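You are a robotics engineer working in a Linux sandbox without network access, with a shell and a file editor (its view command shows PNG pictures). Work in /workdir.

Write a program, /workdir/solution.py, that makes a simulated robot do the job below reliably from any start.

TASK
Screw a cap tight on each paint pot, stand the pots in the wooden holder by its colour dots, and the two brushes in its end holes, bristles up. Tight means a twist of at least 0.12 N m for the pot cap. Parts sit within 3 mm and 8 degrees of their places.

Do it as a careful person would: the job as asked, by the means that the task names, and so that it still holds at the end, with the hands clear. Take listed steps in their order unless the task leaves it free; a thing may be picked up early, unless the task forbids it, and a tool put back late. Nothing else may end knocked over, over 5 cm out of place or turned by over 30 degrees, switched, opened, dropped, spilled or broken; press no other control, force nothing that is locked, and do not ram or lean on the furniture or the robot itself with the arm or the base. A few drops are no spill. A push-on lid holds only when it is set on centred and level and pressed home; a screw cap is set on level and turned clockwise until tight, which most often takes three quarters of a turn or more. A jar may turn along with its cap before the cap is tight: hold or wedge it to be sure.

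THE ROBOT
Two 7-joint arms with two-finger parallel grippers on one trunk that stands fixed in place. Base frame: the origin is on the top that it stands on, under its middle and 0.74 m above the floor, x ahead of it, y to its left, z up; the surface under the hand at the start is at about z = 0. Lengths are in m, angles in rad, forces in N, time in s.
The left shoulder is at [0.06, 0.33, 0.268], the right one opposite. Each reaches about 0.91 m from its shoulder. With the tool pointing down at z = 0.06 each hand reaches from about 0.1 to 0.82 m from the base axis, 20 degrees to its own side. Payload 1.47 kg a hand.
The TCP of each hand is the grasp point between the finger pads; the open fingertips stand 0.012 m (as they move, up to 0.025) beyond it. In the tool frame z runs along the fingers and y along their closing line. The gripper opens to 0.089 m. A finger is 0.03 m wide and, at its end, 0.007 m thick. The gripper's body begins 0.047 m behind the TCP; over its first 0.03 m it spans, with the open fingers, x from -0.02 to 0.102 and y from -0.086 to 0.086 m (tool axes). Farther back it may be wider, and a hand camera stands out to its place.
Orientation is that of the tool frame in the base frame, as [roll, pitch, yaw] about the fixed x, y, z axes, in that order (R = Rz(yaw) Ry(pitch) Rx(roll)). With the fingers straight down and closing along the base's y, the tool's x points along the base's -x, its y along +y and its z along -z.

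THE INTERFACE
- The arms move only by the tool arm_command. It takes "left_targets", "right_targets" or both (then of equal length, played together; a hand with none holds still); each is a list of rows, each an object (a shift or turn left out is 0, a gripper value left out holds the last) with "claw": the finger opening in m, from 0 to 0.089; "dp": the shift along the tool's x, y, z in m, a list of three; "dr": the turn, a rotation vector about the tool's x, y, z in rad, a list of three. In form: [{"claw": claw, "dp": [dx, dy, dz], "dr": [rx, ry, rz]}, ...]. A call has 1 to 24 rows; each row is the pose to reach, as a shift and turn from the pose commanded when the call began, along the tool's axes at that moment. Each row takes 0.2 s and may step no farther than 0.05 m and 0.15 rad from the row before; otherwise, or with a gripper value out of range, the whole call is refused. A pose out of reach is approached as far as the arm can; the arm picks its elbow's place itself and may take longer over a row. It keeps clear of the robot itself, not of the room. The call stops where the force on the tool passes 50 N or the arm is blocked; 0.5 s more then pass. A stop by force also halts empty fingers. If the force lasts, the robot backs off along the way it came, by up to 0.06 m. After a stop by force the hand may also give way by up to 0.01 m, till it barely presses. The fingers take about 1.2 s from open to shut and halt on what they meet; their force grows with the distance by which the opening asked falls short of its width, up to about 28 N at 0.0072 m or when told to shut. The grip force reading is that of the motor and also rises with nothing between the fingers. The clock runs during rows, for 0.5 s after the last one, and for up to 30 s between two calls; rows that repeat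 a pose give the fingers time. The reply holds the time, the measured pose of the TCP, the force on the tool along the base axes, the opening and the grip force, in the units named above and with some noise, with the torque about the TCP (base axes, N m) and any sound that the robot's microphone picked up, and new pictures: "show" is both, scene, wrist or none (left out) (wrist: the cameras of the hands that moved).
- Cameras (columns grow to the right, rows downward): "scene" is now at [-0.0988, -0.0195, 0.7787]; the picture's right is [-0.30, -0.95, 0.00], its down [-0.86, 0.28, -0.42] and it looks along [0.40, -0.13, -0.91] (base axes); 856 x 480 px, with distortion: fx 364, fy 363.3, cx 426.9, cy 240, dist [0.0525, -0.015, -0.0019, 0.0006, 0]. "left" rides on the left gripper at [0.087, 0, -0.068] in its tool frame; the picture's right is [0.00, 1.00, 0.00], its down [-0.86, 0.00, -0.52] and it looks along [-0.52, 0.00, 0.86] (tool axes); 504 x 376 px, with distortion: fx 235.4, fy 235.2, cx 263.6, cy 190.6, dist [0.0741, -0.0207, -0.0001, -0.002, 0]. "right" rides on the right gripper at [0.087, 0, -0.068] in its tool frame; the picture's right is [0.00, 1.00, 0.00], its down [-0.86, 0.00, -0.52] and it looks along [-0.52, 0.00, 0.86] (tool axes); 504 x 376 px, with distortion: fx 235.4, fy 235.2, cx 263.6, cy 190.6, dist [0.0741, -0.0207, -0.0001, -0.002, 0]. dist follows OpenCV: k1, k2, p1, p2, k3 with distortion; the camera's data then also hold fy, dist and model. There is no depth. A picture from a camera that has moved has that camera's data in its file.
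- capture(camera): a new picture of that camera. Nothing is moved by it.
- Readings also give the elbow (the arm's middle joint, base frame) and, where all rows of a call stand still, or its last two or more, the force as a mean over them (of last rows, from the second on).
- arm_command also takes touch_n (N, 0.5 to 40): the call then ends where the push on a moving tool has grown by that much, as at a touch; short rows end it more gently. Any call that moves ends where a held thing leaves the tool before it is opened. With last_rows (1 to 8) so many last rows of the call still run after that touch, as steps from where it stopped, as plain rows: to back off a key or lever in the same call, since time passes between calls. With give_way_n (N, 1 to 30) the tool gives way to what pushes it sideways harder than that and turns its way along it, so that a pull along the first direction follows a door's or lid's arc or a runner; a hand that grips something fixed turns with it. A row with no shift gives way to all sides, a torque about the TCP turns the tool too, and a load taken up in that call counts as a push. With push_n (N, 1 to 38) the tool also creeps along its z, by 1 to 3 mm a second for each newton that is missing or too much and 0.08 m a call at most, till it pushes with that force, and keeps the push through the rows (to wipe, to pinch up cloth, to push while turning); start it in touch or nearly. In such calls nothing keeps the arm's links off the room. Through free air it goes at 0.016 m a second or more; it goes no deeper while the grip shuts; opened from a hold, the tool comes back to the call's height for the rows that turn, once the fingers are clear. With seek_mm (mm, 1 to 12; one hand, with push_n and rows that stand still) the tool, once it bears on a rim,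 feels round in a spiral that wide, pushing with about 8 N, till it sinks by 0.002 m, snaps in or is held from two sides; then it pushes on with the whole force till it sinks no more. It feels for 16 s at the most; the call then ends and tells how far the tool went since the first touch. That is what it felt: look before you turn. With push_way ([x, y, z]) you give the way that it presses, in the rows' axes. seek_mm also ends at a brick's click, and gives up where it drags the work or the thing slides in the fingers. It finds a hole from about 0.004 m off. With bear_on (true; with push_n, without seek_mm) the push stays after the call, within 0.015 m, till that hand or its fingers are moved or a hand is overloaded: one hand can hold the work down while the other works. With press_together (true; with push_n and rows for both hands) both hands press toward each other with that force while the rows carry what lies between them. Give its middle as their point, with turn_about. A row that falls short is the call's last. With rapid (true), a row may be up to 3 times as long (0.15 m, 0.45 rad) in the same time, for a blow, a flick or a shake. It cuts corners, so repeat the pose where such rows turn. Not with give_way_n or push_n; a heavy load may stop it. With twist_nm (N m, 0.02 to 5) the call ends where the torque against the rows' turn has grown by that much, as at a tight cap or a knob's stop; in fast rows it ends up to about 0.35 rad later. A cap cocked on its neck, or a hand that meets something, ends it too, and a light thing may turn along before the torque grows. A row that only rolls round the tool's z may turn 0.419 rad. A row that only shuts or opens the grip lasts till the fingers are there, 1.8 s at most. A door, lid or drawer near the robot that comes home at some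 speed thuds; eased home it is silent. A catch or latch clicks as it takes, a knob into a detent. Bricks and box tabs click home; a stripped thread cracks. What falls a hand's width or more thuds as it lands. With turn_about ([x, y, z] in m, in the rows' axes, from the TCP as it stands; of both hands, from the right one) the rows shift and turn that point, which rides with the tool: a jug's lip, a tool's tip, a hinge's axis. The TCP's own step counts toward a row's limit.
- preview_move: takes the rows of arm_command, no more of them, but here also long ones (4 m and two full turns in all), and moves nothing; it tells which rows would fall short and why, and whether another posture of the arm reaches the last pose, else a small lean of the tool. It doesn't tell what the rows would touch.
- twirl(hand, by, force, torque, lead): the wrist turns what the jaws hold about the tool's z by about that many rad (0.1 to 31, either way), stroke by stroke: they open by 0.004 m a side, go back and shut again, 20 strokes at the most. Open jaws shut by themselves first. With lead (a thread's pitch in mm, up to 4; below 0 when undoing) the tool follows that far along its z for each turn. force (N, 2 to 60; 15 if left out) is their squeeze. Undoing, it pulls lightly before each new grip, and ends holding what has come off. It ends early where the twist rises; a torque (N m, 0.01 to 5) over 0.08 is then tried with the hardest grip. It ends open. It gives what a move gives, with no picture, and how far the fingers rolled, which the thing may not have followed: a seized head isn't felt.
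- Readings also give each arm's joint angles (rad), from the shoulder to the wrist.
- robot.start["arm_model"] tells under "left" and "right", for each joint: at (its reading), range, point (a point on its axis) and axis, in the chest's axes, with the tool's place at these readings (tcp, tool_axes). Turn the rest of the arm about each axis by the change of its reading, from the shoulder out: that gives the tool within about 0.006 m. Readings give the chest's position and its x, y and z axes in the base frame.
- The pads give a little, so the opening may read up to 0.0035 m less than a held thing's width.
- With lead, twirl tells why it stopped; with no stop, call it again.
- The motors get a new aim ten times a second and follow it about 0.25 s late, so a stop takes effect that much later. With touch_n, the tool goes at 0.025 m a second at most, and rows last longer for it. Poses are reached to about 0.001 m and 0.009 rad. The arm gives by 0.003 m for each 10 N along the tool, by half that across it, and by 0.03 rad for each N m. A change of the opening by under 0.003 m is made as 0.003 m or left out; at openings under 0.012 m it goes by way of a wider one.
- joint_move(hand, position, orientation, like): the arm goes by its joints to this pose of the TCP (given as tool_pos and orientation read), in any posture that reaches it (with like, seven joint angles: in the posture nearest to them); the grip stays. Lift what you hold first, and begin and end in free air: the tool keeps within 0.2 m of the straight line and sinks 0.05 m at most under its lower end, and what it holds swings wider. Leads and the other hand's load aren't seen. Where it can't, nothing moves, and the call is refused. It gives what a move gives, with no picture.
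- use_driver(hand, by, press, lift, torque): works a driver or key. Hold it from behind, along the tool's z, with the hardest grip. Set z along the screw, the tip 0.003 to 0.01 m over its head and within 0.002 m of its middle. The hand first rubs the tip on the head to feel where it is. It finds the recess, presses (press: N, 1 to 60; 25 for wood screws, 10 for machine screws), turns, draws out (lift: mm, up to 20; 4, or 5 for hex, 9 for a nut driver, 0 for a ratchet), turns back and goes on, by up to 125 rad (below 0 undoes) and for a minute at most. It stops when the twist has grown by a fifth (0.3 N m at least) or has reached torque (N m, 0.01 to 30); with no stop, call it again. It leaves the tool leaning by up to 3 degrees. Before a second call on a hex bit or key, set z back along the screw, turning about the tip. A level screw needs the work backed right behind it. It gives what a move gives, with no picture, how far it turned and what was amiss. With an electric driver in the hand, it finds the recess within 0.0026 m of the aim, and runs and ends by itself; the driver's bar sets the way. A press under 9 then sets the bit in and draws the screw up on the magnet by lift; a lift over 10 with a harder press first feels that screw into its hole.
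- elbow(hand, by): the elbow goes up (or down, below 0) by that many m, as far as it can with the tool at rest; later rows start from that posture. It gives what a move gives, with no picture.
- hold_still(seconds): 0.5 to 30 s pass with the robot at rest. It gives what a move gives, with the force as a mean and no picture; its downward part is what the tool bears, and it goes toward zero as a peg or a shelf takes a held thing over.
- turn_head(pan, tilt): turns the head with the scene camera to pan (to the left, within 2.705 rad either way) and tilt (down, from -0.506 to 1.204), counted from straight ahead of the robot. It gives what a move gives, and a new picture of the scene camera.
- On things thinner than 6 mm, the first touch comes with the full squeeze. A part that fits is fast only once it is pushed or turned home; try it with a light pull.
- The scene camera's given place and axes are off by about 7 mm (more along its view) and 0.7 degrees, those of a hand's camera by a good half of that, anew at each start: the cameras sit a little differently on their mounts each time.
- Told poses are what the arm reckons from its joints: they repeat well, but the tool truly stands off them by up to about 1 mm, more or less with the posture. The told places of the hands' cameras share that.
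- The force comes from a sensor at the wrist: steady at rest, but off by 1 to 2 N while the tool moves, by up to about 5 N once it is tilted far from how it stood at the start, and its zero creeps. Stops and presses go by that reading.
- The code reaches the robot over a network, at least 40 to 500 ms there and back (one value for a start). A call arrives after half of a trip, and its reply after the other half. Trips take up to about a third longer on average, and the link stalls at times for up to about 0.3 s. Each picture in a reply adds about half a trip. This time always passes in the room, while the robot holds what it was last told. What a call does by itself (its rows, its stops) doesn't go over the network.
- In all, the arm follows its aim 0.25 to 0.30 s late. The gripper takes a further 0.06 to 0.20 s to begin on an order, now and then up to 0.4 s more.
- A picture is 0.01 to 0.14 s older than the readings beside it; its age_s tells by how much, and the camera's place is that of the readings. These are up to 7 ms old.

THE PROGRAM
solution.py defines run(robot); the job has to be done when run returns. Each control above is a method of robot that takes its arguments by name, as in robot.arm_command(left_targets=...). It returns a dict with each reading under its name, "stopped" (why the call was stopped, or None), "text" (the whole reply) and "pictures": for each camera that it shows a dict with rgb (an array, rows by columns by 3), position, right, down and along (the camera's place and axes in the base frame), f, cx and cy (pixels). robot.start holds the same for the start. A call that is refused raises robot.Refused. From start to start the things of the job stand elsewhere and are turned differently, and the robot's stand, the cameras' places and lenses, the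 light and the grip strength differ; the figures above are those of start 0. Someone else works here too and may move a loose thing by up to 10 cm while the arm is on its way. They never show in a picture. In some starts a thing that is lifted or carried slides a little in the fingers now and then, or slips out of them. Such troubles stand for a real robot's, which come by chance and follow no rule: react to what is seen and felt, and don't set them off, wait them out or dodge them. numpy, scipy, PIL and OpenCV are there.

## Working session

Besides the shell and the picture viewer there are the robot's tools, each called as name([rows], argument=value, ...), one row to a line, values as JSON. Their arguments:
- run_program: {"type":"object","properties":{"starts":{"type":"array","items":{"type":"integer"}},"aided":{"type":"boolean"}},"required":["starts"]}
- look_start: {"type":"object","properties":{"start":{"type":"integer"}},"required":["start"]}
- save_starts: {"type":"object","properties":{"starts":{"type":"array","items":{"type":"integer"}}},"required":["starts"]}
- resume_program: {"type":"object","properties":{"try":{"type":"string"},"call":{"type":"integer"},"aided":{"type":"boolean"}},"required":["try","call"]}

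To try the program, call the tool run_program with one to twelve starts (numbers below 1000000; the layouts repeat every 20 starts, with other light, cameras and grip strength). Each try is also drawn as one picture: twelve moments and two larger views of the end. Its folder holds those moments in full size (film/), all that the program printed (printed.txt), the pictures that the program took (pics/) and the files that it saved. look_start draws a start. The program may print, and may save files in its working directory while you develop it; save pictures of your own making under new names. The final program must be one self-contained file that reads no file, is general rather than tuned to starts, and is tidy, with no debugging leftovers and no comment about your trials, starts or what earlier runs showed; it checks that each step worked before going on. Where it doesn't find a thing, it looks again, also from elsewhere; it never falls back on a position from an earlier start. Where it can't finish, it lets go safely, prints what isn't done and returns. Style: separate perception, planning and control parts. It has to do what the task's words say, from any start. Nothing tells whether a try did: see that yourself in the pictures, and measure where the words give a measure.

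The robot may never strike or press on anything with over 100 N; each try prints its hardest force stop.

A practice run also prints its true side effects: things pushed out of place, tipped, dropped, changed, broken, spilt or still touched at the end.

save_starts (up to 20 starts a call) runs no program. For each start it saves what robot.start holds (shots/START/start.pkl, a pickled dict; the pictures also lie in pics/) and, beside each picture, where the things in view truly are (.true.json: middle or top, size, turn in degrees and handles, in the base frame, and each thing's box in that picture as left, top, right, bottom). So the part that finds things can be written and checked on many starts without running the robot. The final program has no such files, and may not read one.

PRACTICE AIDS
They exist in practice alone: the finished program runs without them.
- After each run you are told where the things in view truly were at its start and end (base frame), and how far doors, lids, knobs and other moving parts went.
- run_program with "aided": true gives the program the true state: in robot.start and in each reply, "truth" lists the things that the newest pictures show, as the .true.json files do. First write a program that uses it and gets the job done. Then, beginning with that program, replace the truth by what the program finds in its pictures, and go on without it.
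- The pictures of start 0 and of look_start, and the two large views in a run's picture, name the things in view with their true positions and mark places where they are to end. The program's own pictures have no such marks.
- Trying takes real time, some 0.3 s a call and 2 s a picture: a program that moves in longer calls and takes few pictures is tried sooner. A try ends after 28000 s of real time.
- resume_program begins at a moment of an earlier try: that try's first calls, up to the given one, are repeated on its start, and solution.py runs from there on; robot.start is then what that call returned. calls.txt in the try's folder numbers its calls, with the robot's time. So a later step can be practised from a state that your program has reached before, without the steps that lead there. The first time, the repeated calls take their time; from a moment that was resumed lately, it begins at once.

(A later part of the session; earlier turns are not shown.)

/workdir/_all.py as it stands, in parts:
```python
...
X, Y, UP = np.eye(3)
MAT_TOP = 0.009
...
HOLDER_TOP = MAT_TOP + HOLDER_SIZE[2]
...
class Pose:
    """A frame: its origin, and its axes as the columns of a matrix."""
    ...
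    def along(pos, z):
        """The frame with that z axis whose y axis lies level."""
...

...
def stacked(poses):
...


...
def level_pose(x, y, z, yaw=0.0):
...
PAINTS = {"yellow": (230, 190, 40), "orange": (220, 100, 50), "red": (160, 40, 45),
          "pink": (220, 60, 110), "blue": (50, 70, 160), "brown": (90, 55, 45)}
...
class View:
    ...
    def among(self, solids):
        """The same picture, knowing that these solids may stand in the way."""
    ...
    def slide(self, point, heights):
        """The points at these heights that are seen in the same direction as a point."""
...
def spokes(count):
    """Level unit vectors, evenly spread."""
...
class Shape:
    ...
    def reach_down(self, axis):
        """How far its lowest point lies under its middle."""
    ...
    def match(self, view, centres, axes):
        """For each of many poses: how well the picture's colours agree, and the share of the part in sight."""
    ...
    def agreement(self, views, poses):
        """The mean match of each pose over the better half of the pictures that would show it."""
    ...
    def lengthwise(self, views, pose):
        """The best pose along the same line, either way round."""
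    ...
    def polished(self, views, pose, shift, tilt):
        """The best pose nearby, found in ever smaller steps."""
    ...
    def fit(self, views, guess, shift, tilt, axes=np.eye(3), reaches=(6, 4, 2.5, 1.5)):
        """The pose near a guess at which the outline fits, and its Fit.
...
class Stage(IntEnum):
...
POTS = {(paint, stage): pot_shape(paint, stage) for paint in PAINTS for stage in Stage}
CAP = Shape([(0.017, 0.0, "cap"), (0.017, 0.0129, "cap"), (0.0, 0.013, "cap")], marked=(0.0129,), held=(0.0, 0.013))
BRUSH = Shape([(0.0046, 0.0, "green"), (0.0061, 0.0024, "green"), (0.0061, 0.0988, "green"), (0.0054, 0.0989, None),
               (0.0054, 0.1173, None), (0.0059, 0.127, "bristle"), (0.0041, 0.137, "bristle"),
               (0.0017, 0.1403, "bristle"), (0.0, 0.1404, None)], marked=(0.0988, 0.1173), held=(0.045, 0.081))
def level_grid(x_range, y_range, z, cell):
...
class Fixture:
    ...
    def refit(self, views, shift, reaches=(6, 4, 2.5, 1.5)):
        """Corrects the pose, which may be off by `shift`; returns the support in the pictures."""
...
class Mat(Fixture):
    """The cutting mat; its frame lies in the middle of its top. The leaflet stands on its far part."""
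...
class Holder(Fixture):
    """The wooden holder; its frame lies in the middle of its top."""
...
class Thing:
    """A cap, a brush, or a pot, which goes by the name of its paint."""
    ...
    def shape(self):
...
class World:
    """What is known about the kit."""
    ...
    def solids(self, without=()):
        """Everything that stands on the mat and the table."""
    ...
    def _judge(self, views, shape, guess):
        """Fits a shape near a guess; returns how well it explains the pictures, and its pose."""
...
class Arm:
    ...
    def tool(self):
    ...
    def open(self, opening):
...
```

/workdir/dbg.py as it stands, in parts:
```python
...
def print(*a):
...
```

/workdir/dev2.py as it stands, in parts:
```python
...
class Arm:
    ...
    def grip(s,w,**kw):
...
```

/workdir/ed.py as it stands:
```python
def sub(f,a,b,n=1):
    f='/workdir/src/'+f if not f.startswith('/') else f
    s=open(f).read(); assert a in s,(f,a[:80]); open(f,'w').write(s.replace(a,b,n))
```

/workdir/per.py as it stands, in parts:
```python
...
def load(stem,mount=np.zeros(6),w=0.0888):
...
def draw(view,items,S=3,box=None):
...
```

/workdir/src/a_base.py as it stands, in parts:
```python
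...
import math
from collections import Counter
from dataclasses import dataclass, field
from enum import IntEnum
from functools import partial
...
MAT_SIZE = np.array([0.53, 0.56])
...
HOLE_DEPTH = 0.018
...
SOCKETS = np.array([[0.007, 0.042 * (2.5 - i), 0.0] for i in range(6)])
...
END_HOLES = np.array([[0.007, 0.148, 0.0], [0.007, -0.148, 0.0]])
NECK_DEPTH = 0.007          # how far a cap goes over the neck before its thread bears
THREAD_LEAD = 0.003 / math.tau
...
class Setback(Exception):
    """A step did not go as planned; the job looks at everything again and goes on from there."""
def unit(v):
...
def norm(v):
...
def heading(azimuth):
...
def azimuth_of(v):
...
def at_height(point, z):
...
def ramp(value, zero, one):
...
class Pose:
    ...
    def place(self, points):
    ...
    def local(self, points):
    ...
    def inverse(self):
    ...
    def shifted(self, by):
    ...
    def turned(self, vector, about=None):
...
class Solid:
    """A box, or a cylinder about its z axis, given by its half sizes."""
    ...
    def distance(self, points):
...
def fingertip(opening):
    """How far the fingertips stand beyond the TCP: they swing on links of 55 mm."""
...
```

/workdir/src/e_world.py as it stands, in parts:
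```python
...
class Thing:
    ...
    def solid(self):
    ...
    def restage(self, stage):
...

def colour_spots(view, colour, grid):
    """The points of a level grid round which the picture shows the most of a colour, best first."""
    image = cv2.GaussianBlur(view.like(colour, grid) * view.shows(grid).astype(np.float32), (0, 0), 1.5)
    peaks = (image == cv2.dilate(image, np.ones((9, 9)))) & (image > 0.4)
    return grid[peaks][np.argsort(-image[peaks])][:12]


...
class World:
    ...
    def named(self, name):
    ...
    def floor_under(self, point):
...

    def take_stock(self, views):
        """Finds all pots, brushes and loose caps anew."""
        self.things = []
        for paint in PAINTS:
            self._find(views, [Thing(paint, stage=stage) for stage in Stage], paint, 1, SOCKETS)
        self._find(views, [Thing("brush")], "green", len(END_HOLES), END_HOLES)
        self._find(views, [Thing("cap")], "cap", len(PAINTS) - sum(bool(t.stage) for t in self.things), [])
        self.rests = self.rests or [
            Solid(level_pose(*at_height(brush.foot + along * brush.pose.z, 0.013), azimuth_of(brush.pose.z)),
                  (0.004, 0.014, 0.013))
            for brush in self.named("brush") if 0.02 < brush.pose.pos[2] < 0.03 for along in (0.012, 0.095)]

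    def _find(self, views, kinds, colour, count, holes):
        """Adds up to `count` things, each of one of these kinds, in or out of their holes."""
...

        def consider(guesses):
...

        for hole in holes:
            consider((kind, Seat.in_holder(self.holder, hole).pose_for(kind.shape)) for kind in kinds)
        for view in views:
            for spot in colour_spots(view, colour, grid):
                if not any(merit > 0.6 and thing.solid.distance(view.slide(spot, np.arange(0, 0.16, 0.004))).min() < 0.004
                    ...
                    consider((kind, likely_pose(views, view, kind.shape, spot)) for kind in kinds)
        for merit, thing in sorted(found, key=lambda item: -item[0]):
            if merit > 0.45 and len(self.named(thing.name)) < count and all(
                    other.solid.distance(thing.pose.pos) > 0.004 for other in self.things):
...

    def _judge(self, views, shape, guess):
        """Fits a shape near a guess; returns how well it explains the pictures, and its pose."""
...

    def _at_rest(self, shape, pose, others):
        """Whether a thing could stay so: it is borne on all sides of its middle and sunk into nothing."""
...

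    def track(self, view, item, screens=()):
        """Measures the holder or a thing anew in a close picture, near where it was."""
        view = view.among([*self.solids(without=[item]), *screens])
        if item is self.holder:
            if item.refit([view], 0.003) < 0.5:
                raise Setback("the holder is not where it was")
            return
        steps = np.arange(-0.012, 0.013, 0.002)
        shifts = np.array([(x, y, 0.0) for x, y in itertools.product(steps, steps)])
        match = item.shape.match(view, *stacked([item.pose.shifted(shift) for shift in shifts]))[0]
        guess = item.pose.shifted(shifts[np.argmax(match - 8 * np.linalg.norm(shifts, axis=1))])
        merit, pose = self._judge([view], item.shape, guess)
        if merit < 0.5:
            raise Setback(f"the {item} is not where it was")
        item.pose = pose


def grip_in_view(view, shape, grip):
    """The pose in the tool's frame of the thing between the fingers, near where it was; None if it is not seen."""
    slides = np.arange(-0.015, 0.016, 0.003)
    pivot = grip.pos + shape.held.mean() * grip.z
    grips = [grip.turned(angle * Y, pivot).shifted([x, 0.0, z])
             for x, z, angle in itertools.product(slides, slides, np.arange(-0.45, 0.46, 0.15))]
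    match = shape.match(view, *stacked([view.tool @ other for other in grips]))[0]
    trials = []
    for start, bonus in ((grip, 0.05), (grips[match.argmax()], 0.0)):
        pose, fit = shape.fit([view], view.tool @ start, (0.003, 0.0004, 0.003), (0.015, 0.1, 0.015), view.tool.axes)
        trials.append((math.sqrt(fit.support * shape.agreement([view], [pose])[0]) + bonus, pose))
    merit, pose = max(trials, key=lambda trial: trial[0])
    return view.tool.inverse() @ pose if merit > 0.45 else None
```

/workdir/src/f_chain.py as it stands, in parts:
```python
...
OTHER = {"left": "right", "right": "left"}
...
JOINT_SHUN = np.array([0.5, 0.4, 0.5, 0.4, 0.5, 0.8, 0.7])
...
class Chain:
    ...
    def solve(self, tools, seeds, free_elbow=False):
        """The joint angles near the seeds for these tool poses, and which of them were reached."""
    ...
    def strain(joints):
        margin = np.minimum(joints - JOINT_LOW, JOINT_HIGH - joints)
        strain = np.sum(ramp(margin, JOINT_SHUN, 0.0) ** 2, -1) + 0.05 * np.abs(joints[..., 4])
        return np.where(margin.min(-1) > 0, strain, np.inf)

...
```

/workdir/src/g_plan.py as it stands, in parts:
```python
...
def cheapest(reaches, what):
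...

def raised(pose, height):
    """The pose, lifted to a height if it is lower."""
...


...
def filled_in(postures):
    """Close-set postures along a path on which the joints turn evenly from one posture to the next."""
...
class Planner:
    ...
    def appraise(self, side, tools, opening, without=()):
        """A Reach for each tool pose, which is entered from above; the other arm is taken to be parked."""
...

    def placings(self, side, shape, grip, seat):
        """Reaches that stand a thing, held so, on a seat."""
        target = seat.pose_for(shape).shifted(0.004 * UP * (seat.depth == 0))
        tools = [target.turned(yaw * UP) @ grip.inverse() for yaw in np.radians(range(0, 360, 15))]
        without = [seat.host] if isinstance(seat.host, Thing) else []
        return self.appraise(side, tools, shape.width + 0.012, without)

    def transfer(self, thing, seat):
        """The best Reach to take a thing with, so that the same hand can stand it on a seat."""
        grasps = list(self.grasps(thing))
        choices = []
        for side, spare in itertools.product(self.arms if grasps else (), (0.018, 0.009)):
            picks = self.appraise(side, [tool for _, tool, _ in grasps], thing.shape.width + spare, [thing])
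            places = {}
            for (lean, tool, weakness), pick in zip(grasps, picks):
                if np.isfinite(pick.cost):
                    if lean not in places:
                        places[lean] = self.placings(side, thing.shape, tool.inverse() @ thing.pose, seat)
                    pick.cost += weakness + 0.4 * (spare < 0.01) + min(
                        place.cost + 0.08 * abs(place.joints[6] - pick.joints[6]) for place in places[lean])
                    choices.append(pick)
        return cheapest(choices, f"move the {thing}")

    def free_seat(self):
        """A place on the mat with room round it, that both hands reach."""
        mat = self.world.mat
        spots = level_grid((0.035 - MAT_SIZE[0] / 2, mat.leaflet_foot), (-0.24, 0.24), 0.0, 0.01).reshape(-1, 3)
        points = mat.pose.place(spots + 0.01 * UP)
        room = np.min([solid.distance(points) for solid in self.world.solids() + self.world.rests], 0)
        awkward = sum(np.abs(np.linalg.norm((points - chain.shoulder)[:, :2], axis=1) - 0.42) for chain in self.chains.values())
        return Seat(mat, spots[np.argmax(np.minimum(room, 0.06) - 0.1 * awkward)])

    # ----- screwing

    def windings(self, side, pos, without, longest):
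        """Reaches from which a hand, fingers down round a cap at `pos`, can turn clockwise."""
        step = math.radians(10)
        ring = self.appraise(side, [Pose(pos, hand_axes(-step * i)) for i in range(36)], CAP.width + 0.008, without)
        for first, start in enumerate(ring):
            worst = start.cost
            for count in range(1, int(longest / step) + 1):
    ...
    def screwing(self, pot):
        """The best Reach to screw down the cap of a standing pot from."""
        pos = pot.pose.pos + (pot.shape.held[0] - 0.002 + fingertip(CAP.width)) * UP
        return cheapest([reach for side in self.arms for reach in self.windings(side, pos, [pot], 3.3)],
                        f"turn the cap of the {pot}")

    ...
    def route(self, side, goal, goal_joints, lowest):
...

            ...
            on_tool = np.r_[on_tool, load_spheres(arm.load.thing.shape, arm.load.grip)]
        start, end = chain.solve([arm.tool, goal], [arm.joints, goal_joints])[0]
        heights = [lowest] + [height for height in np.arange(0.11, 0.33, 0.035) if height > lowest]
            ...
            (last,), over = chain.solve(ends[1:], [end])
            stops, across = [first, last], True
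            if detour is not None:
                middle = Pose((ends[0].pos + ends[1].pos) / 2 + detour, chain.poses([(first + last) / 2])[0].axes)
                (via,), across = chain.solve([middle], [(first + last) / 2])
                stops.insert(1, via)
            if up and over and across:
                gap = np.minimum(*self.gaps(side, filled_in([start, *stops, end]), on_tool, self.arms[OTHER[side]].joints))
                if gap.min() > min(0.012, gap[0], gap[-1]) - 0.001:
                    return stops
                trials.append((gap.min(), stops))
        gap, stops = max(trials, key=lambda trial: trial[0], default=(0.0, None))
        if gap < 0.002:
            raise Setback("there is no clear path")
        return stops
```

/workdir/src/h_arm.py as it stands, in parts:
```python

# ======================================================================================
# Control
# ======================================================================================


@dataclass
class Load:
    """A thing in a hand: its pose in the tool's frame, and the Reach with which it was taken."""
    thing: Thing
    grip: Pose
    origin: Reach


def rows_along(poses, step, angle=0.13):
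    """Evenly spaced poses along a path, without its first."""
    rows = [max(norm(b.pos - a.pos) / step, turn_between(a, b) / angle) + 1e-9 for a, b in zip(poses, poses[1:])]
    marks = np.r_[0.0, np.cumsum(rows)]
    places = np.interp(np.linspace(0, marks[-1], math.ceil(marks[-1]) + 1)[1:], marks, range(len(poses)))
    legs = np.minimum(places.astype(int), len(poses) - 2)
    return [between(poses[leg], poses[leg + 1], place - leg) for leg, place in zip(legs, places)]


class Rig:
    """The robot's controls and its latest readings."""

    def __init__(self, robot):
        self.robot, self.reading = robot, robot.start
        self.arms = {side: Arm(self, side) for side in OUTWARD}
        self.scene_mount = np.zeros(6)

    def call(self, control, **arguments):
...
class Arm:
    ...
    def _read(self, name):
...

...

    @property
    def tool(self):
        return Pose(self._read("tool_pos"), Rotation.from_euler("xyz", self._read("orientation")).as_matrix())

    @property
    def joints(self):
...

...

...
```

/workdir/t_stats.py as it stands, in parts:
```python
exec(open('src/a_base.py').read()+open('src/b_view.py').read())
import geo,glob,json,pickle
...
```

```bash
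cd /workdir; grep -h "_calibrate" runs/013_start22/log.txt runs/013_start9/log.txt; cat > t_x.py <<'E'
from per import *
import ast
def mounts(run):
    l=[x for x in open(f'runs/{run}/log.txt') if '_calibrate' in x][0]
    a=re.findall(r'\[([^\]]*)\]',l); return [np.array(list(map(float,x.split())))/1e3 for x in a[:3]]
m=mounts('013_start22'); v=load('runs/013_start22/pics/513_right',m[1],0.052)
w=World(); w.mat=Mat(level_pose(0.462,-0.025,MAT_TOP),0.064); w.holder=Holder(level_pose(.357,-.025,HOLDER_TOP),list(PAINTS))
t=Thing('yellow',level_pose(.487,-.0492,.0322),Stage.SCREWED)
print(t.shape.match(v,*stacked([t.pose])),w._judge([v.among(w.solids())],t.shape,t.pose)[0],t.shape.fit([v],t.pose,(.003,.003,0),0)[1])
a=draw(v,[(t.shape.outline,t.pose)],3,500)
m=mounts('013_start9'); v=load('runs/013_start9/pics/051_left',m[0],0.0341)
g=Pose.along(np.array([.0012,.0003,.020]),-UP); p=v.tool@g
print(CAP.match(v,*stacked([p])),CAP.fit([v],p,(.003,.0004,.003),(.015,.1,.015),v.tool.axes)[1])
b=draw(v,[(CAP.outline,p)],3,500)
cv2.imwrite('m.png',np.hstack([a,b]))
E
python3 t_x.py
```

```text
  35.4 #27    _calibrate: mounts [ 6.  -1.9  0.5  6.7 -2.   1.3] [ 1.8  0.3 -0.8 -6.6 -2.6 -3.1] [-11.2   4.3   6.8  -1.7 -16.9   4.8] mat [462.9 -27.3   9. ] 0.063
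  35.2 #27    _calibrate: mounts [ 0.7 -1.9 -4.1  0.4  0.6 -0.2] [ 1.6 -3.  -6.2 -0.8 -7.6  1.4] [ 7.4  5.9  5.8 12.  -4.7 11.4] mat [462.9 -74.3   9. ] 0.063
(array([0.]), array([0.])) 0.0 Fit(values=array([0., 0., 0., 0., 0., 0.]), support=0.0, count=0)
(array([0.21]), array([1.])) Fit(values=array([ 0.  , -0.  , -0.  ,  0.  ,  0.04, -0.  ]), support=0.75, count=72)
```

View /workdir/m.png

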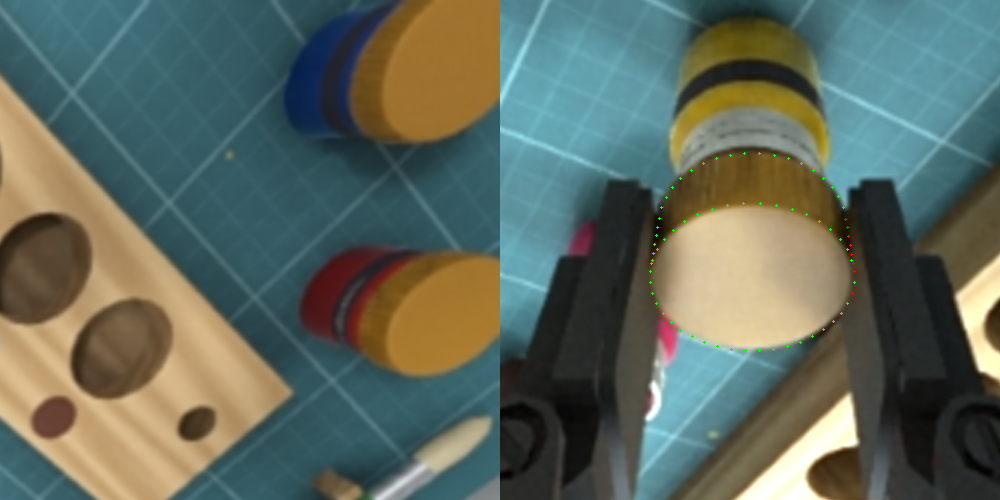

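```bash
cd /workdir; sed -i 's/513_right/523_right/' t_x.py; python3 t_x.py
```

```text
(array([0.25]), array([1.])) 0.0 Fit(values=array([-0., -0., -0.,  0., -0.,  0.]), support=0.8366013071895425, count=153)
(array([0.21]), array([1.])) Fit(values=array([ 0.  , -0.  , -0.  ,  0.  ,  0.04, -0.  ]), support=0.75, count=72)
```

View /workdir/m.png

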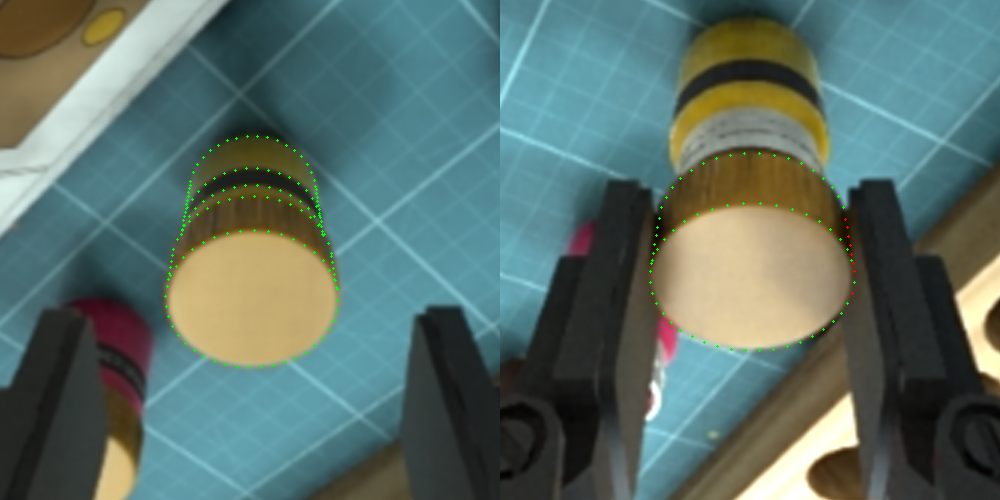

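```bash
cd /workdir; rm -rf src_bak2; cp -r src src_bak2; cat > e1.py <<'E'
from ed import sub
sub('a_base.py','from collections import Counter\n','from collections import Counter\nfrom contextlib import suppress\n')
sub('a_base.py','NECK_DEPTH = 0.007 ','REST_HEIGHT = 0.0247        # of a brush\'s axis, on its two blocks\nNECK_DEPTH = 0.0065')
s=open('src/e_world.py').read()
a=s.index('@dataclass\nclass Seat'); b=s.index('def colour_spots')
s=s[:a]+'''@dataclass
class Seat:
    """A place for a thing: where its foot goes, in the frame of the host, how far under a rim that is, and its axis."""
    host: object
    foot: np.ndarray
    depth: float = 0.0
    axis: tuple = (0.0, 0.0, 1.0)

    @staticmethod
    def in_holder(holder, hole):
        return Seat(holder, hole - HOLE_DEPTH * UP, HOLE_DEPTH)

    @staticmethod
    def on_pot(pot):
        return Seat(pot, (pot.shape.length / 2 - NECK_DEPTH) * UP, NECK_DEPTH)

    def pose_for(self, shape):
        axis = np.array(self.axis)
        return Pose.along(self.host.pose.place(self.foot) + shape.length / 2 * axis, axis)

    def holds(self, thing):
        return norm(thing.foot - self.host.pose.place(self.foot)) < 0.003 and thing.pose.tilt < math.radians(7)


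'''+s[b:]
a=s.index('    def take_stock'); b=s.index('    def _find(')
s=s[:a]+'''    def seated(self):
        """The things that stand in the holder."""
        seats = [Seat.in_holder(self.holder, hole) for hole in np.r_[SOCKETS, END_HOLES]]
        return [thing for thing in self.things if any(seat.holds(thing) for seat in seats)]

    def shift_holder(self, pose):
        """Takes a new pose for the holder; what stands in it goes along."""
        for thing in self.seated():
            thing.pose = pose @ self.holder.pose.inverse() @ thing.pose
        self.holder.pose = pose

    def take_stock(self, views):
        """Finds all pots, brushes and loose caps anew.

        A pot in the holder hides its paint, so it is known by the socket that it was stood in.
        """
        seated, self.things = [thing for thing in self.seated() if thing.stage], []
        for pot in seated:
            merit, pot.pose = self._judge([view.among(self.solids()) for view in views], pot.shape, pot.pose)
            if merit > 0.45:
                self.things.append(pot)
        for paint in PAINTS:
            if not self.named(paint):
                self._find(views, [Thing(paint, stage=stage) for stage in Stage], paint, 1, SOCKETS)
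        self._find(views, [Thing("brush")], "green", len(END_HOLES), END_HOLES)
        self._find(views, [Thing("cap")], "cap", len(PAINTS) - sum(bool(t.stage) for t in self.things), [])
        self.rests = self.rests or [
            Solid(level_pose(*at_height(brush.foot + along * brush.pose.z, 0.013), azimuth_of(brush.pose.z)),
                  (0.004, 0.014, 0.013))
            for brush in self.named("brush") if abs(brush.pose.pos[2] - REST_HEIGHT) < 0.005 for along in (0.012, 0.095)]

'''+s[b:]
a=s.index('        for hole in holes:\n'); b=s.index('        for view in views:\n            for spot')
s=s[:a]+s[b:]
s=s.replace('''        for merit, thing in sorted(found, key=lambda item: -item[0]):
''','''        for hole in holes:
            consider((kind, Seat.in_holder(self.holder, hole).pose_for(kind.shape)) for kind in kinds)
        for merit, thing in sorted(found, key=lambda item: 0.2 * self._hides_paint(item[1]) - item[0]):
''')
a=s.index('    def _judge'); b=s.index('    def _at_rest')
s=s[:a]+'''    def _hides_paint(self, thing):
        return bool(thing.stage) and self.floor_under(thing.foot) == HOLDER_TOP - HOLE_DEPTH

    def _judge(self, views, shape, guess):
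        """Fits a shape near a guess; returns how well it explains the pictures, and its pose."""
        showing = [view for view in views if shape.match(view, *stacked([guess]))[0][0] > 0.35]
        if not showing or shape.agreement(views, [guess])[0] < 0.45:
            return 0.0, guess
        if shape is BRUSH:
            guess = shape.lengthwise(showing, shape.polished(showing, guess, 0.003, 0.06))
        rough = shape.polished(showing, guess, 0.002, 0.004 / shape.length)
        pose, support = self._settle(showing, shape, rough, guess.tilt)
        return math.sqrt(support * shape.agreement(views, [pose])[0]), pose

    def _settle(self, views, shape, rough, tilt):
        """The pose near a rough one at which a shape's outline fits, and its support; level poses are favoured."""
        floor = self.floor_under(rough.pos)
        level = []
        if shape is CAP or tilt < 0.3:
            standing = level_pose(*views[0].slide(rough.pos, floor + shape.length / 2))
            level.append(shape.fit(views, standing, (0.003, 0.003, 0.0), 0.0))
        for height in (floor + shape.radius, REST_HEIGHT) if shape is BRUSH else ():
            if abs(rough.z[2]) < 0.1 and abs(rough.pos[2] - height) < 0.0045:
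                lying = Pose.along(views[0].slide(rough.pos, height), at_height(rough.z, 0.0))
                level.append(shape.fit(views, lying, (0.003, 0.003, 0.0), (0.0, 0.0, 0.1)))
        free = [shape.fit(views, rough, 0.003, 0.15, reaches=(4, 2.5, 1.5))]
        if shape is CAP and max(fit.support for _, fit in level + free) < 0.85:
            free += [shape.fit(views, level_pose(*rough.pos).turned(0.45 * axis), 0.003, 0.2) for axis in spokes(5)]
        trials = [(0.08 + 0.25 * (shape is BRUSH or self._at_rest(shape, pose, views[0].screens)), pose, fit) for pose, fit in level]
        trials += [(0.25 * (shape is BRUSH or self._at_rest(shape, pose, views[0].screens)), pose, fit) for pose, fit in free]
        _, pose, fit = max(trials, key=lambda trial: trial[0] + trial[2].support)
        return Pose.along(pose.pos, pose.z * np.sign(pose.z[2])) if shape is CAP else pose, fit.support

'''+s[b:]
a=s.index('    def track(')
s=s[:a]+'''    def track(self, view, item, screens=()):
        """Measures the holder or a thing anew in a close picture, near where it was."""
        view = view.among([*self.solids(without=[item]), *screens])
        if item is self.holder:
            seen = Holder(item.pose, item.paints)
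            if seen.refit([view], 0.003) < 0.5:
                raise Setback("the holder is not where it was")
            self.shift_holder(seen.pose)
            return
        steps = np.arange(-0.012, 0.013, 0.002)
        shifts = np.array([(x, y, 0.0) for x, y in itertools.product(steps, steps)])
        match = item.shape.match(view, *stacked([item.pose.shifted(shift) for shift in shifts]))[0]
        likeliest = shifts[np.argmax(match - 8 * np.linalg.norm(shifts, axis=1))]
        stages = (Stage.CAPPED, Stage.SCREWED) if item.stage == Stage.CAPPED else (item.stage,)
        trials = []
        for stage, shift in itertools.product(stages, [0 * X] + [likeliest] * (norm(likeliest) > 0.0025)):
            seen = Thing(item.name, item.pose.shifted(shift), item.stage)
            seen.restage(stage)
            seen.pose, support = self._settle([view], seen.shape, seen.pose, seen.pose.tilt)
            trials.append((close_merit(view, seen.shape, seen.pose, support), seen))
        merit, seen = max(trials, key=lambda trial: trial[0])
        if merit < 0.55:
            raise Setback(f"the {item} is not where it was")
        item.pose, item.stage = seen.pose, seen.stage


def close_merit(view, shape, pose, support):
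    """How well a pose explains a close picture. Glare can wash the colours out, so the outline counts most."""
    return support * (0.8 + 0.2 * shape.agreement([view], [pose])[0])


def grip_in_view(view, shape, grip):
    """The pose in the tool's frame of the thing between the fingers; the one known if the picture shows no other.

    One picture tells little about distance, so that is left as it was unless the thing has plainly slid.
    """
    def fitted(start, distance, tilt):
        sight = unit((view.tool.local(view.pos) - start.pos) * [1, 0, 1])
        axes = view.tool.axes @ np.c_[np.cross(Y, sight), Y, sight]
        pose, fit = shape.fit([view], view.tool @ start, (0.003, 0.0004, distance), (0.005, tilt, 0.005), axes)
        return close_merit(view, shape, pose, fit.support), view.tool.inverse() @ pose

    merit, near = fitted(grip, 0.0, 0.005 if shape is CAP else 0.03)
    if merit > 0.7 and norm(near.pos - grip.pos) < 0.0015:
        return near
    slides = np.arange(-0.015, 0.016, 0.003)
    pivot = grip.pos + shape.held.mean() * grip.z
    grips = [grip.turned(angle * Y, pivot).shifted([x, 0.0, z])
             for x, z, angle in itertools.product(slides, slides, np.arange(-0.6, 0.61, 0.15))]
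    match = shape.match(view, *stacked([view.tool @ other for other in grips]))[0]
    best, slid = max((fitted(start, 0.003, 0.1) for start in (near, grips[match.argmax()])), key=lambda trial: trial[0])
    if best > max(0.6, merit + 0.06):
        return slid
    return near if merit > 0.5 else grip
'''
open('src/e_world.py','w').write(s)

sub('f_chain.py','''        strain = np.sum(ramp(margin, JOINT_SHUN, 0.0) ** 2, -1) + 0.05 * np.abs(joints[..., 4])
''','''        stretch = np.maximum(joints[..., 1], 0.0)
        strain = np.sum(ramp(margin, JOINT_SHUN, 0.0) ** 2, -1) + 0.05 * np.abs(joints[..., 4]) + 0.8 * stretch ** 2
''')

s=open('src/g_plan.py').read()
a=s.index('    def placings'); b=s.index('    # ----- screwing')
s=s[:a]+'''    def placings(self, side, shape, grip, seat):
        """Reaches that put a thing, held so, on a seat."""
        target = seat.pose_for(shape).shifted(0.002 * UP * (seat.depth == 0))
        tools = [target.turned(spin * target.z) @ grip.inverse() for spin in np.radians(range(0, 360, 15))]
        without = [seat.host] if isinstance(seat.host, Thing) else []
        return self.appraise(side, tools, shape.width + 0.012, without)

    def transfer(self, thing, seat):
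        """The best Reach to take a thing with, so that the same hand can put it on a seat.

        A close fit needs a cap or pot that was measured standing level, and a hand whose camera sees past it.
        """
        grasps = list(self.grasps(thing))
        if seat.depth and thing.shape is not BRUSH:
            grasps = [grasp for grasp in grasps if abs(grasp[0]) < 0.3 and thing.pose.tilt < 0.1]
        choices = []
        for side, spare in itertools.product(self.arms if grasps else (), (0.018, 0.009)):
            picks = self.appraise(side, [tool for _, tool, _ in grasps], thing.shape.width + spare, [thing])
            places = {}
            for (lean, tool, weakness), pick in zip(grasps, picks):
                if np.isfinite(pick.cost):
                    if lean not in places:
                        places[lean] = self.placings(side, thing.shape, tool.inverse() @ thing.pose, seat)
                    pick.cost += weakness + 0.4 * (spare < 0.01) + min(
                        place.cost + 0.08 * abs(place.joints[6] - pick.joints[6]) for place in places[lean])
                    choices.append(pick)
        return cheapest(choices, f"move the {thing}")

    def free_seats(self, shape, axis=UP):
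        """A few places on the mat with room round them, handiest first."""
        mat = self.world.mat
        middles = mat.pose.place(
            level_grid((0.035 - MAT_SIZE[0] / 2, mat.leaflet_foot - 0.03), (-0.24, 0.24), 0.0, 0.01).reshape(-1, 3))
        middles[:, 2] += shape.reach_down(axis)
        points = middles + np.linspace(-0.5, 0.5, 7)[:, None, None] * shape.length * axis
        room = np.min([solid.distance(points).min(0) for solid in self.world.solids() + self.world.rests], 0)
        awkward = sum(np.abs(np.linalg.norm((middles - chain.shoulder)[:, :2], axis=1) - 0.42) for chain in self.chains.values())
        merit = np.where(room > shape.radius + 0.012, np.minimum(room, 0.06) - 0.1 * awkward, -np.inf)
        for _ in range(4):
            best = middles[merit.argmax()]
            if np.isfinite(merit.max()):
                yield Seat(mat, mat.pose.local(best - shape.length / 2 * axis), axis=tuple(axis))
            merit[np.linalg.norm(middles - best, axis=1) < 0.06] = -np.inf

    def relay(self, thing):
        """A free seat to which a thing can be taken and at which it is easier to take; upright, if that can be."""
        lying = [heading(azimuth) for azimuth in np.radians((0, 90, -90, 180))]
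        for axis in lying[:3] if thing.shape is BRUSH else [UP] + lying * (thing.pose.tilt > 1.8):
            for seat in self.free_seats(thing.shape, axis):
                if can(self.transfer, thing, seat):
                    return seat
        raise Setback(f"there is no way to move the {thing}")

'''+s[b:]
s=s.replace('''def raised(pose''','''def can(plan, *arguments):
    """Whether a plan can be made."""
    try:
        plan(*arguments)
    except Setback:
        return False
    return True


def raised(pose''')
s=s.replace('''        pos = pot.pose.pos + (pot.shape.held[0] - 0.002 + fingertip(CAP.width)) * UP
''','''        shape = POTS[pot.name, pot.stage or Stage.CAPPED]
        pos = pot.foot + (shape.length / 2 + shape.held[0] - 0.002 + fingertip(CAP.width)) * UP
''')
a=s.index('            if up and over and across:'); b=s.index('\n\n# ======')
s=s[:a]+'''            if up and over and across:
                rise, across, descent = (gaps(leg) for leg in ([start, first], stops, [last, end]))
                if rise.min() > min(0.002, rise[0]) - 0.001 and descent.min() > 0.0:
                    if across.min() > 0.012:
                        return stops
                    trials.append((across.min(), stops))
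        widest = max((gap for gap, _ in trials), default=0.0)
        if widest < 0.002:
            raise Setback("there is no clear path")
        return next(stops for gap, stops in trials if gap > widest - 0.002)
'''+s[b:]
s=s.replace('''        start, end = chain.solve([arm.tool, goal]''','''
        def gaps(postures):
            return np.minimum(*self.gaps(side, filled_in(postures), on_tool, self.arms[OTHER[side]].joints))

        start, end = chain.solve([arm.tool, goal]''')
s=s.replace('stops, across = [first, last], True','stops, midway = [first, last], True').replace('(via,), across = ','(via,), midway = ').replace('if up and over and across:','if up and over and midway:')
open('src/g_plan.py','w').write(s)

sub('h_arm.py','''    """A thing in a hand: its pose in the tool's frame, and the Reach with which it was taken."""
    thing: Thing
    grip: Pose
    origin: Reach
''','''    """A thing in a hand: its pose in the tool's frame, and the place that it was taken from."""
    thing: Thing
    grip: Pose
    origin: Seat
''')
sub('h_arm.py','''    @property
    def twist(self):
        return float(self._read("moment")[2])
''','''    def twist_about(self, point):
        """The torque on the tool about the vertical through a point."""
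        return float((self._read("moment") + np.cross(self.tool.pos - point, self._read("wrist_force")))[2])
''')
E
python3 e1.py && grep -n "NECK_DEPTH =" -A1 src/a_base.py
```

```text
Traceback (most recent call last):
  File "/workdir/e1.py", line 239, in <module>
    a=s.index('            if up and over and across:'); b=s.index('\n\n# ======')
                                                           ~~~~~~~^^^^^^^^^^^^^^^^
ValueError: substring not found
```

```bash
cd /workdir; rm -rf src; cp -r src_bak2 src; sed -i "s|a=s.index('            if up and over and across:'); b=s.index('\\\\n\\\\n# ======')|a=s.index('            if up and over and across:'); b=len(s)|" e1.py; python3 e1.py && grep -n "NECK_DEPTH =" -A1 src/a_base.py; tail -5 src/g_plan.py; head -5 src/h_arm.py
```

```text
41:NECK_DEPTH = 0.0065         # how far a cap goes over the neck before its thread bears
42-THREAD_LEAD = 0.003 / math.tau
                    trials.append((across.min(), stops))
        widest = max((gap for gap, _ in trials), default=0.0)
        if widest < 0.002:
            raise Setback("there is no clear path")
        return next(stops for gap, stops in trials if gap > widest - 0.002)


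# ======================================================================================
# Control
# ======================================================================================
```

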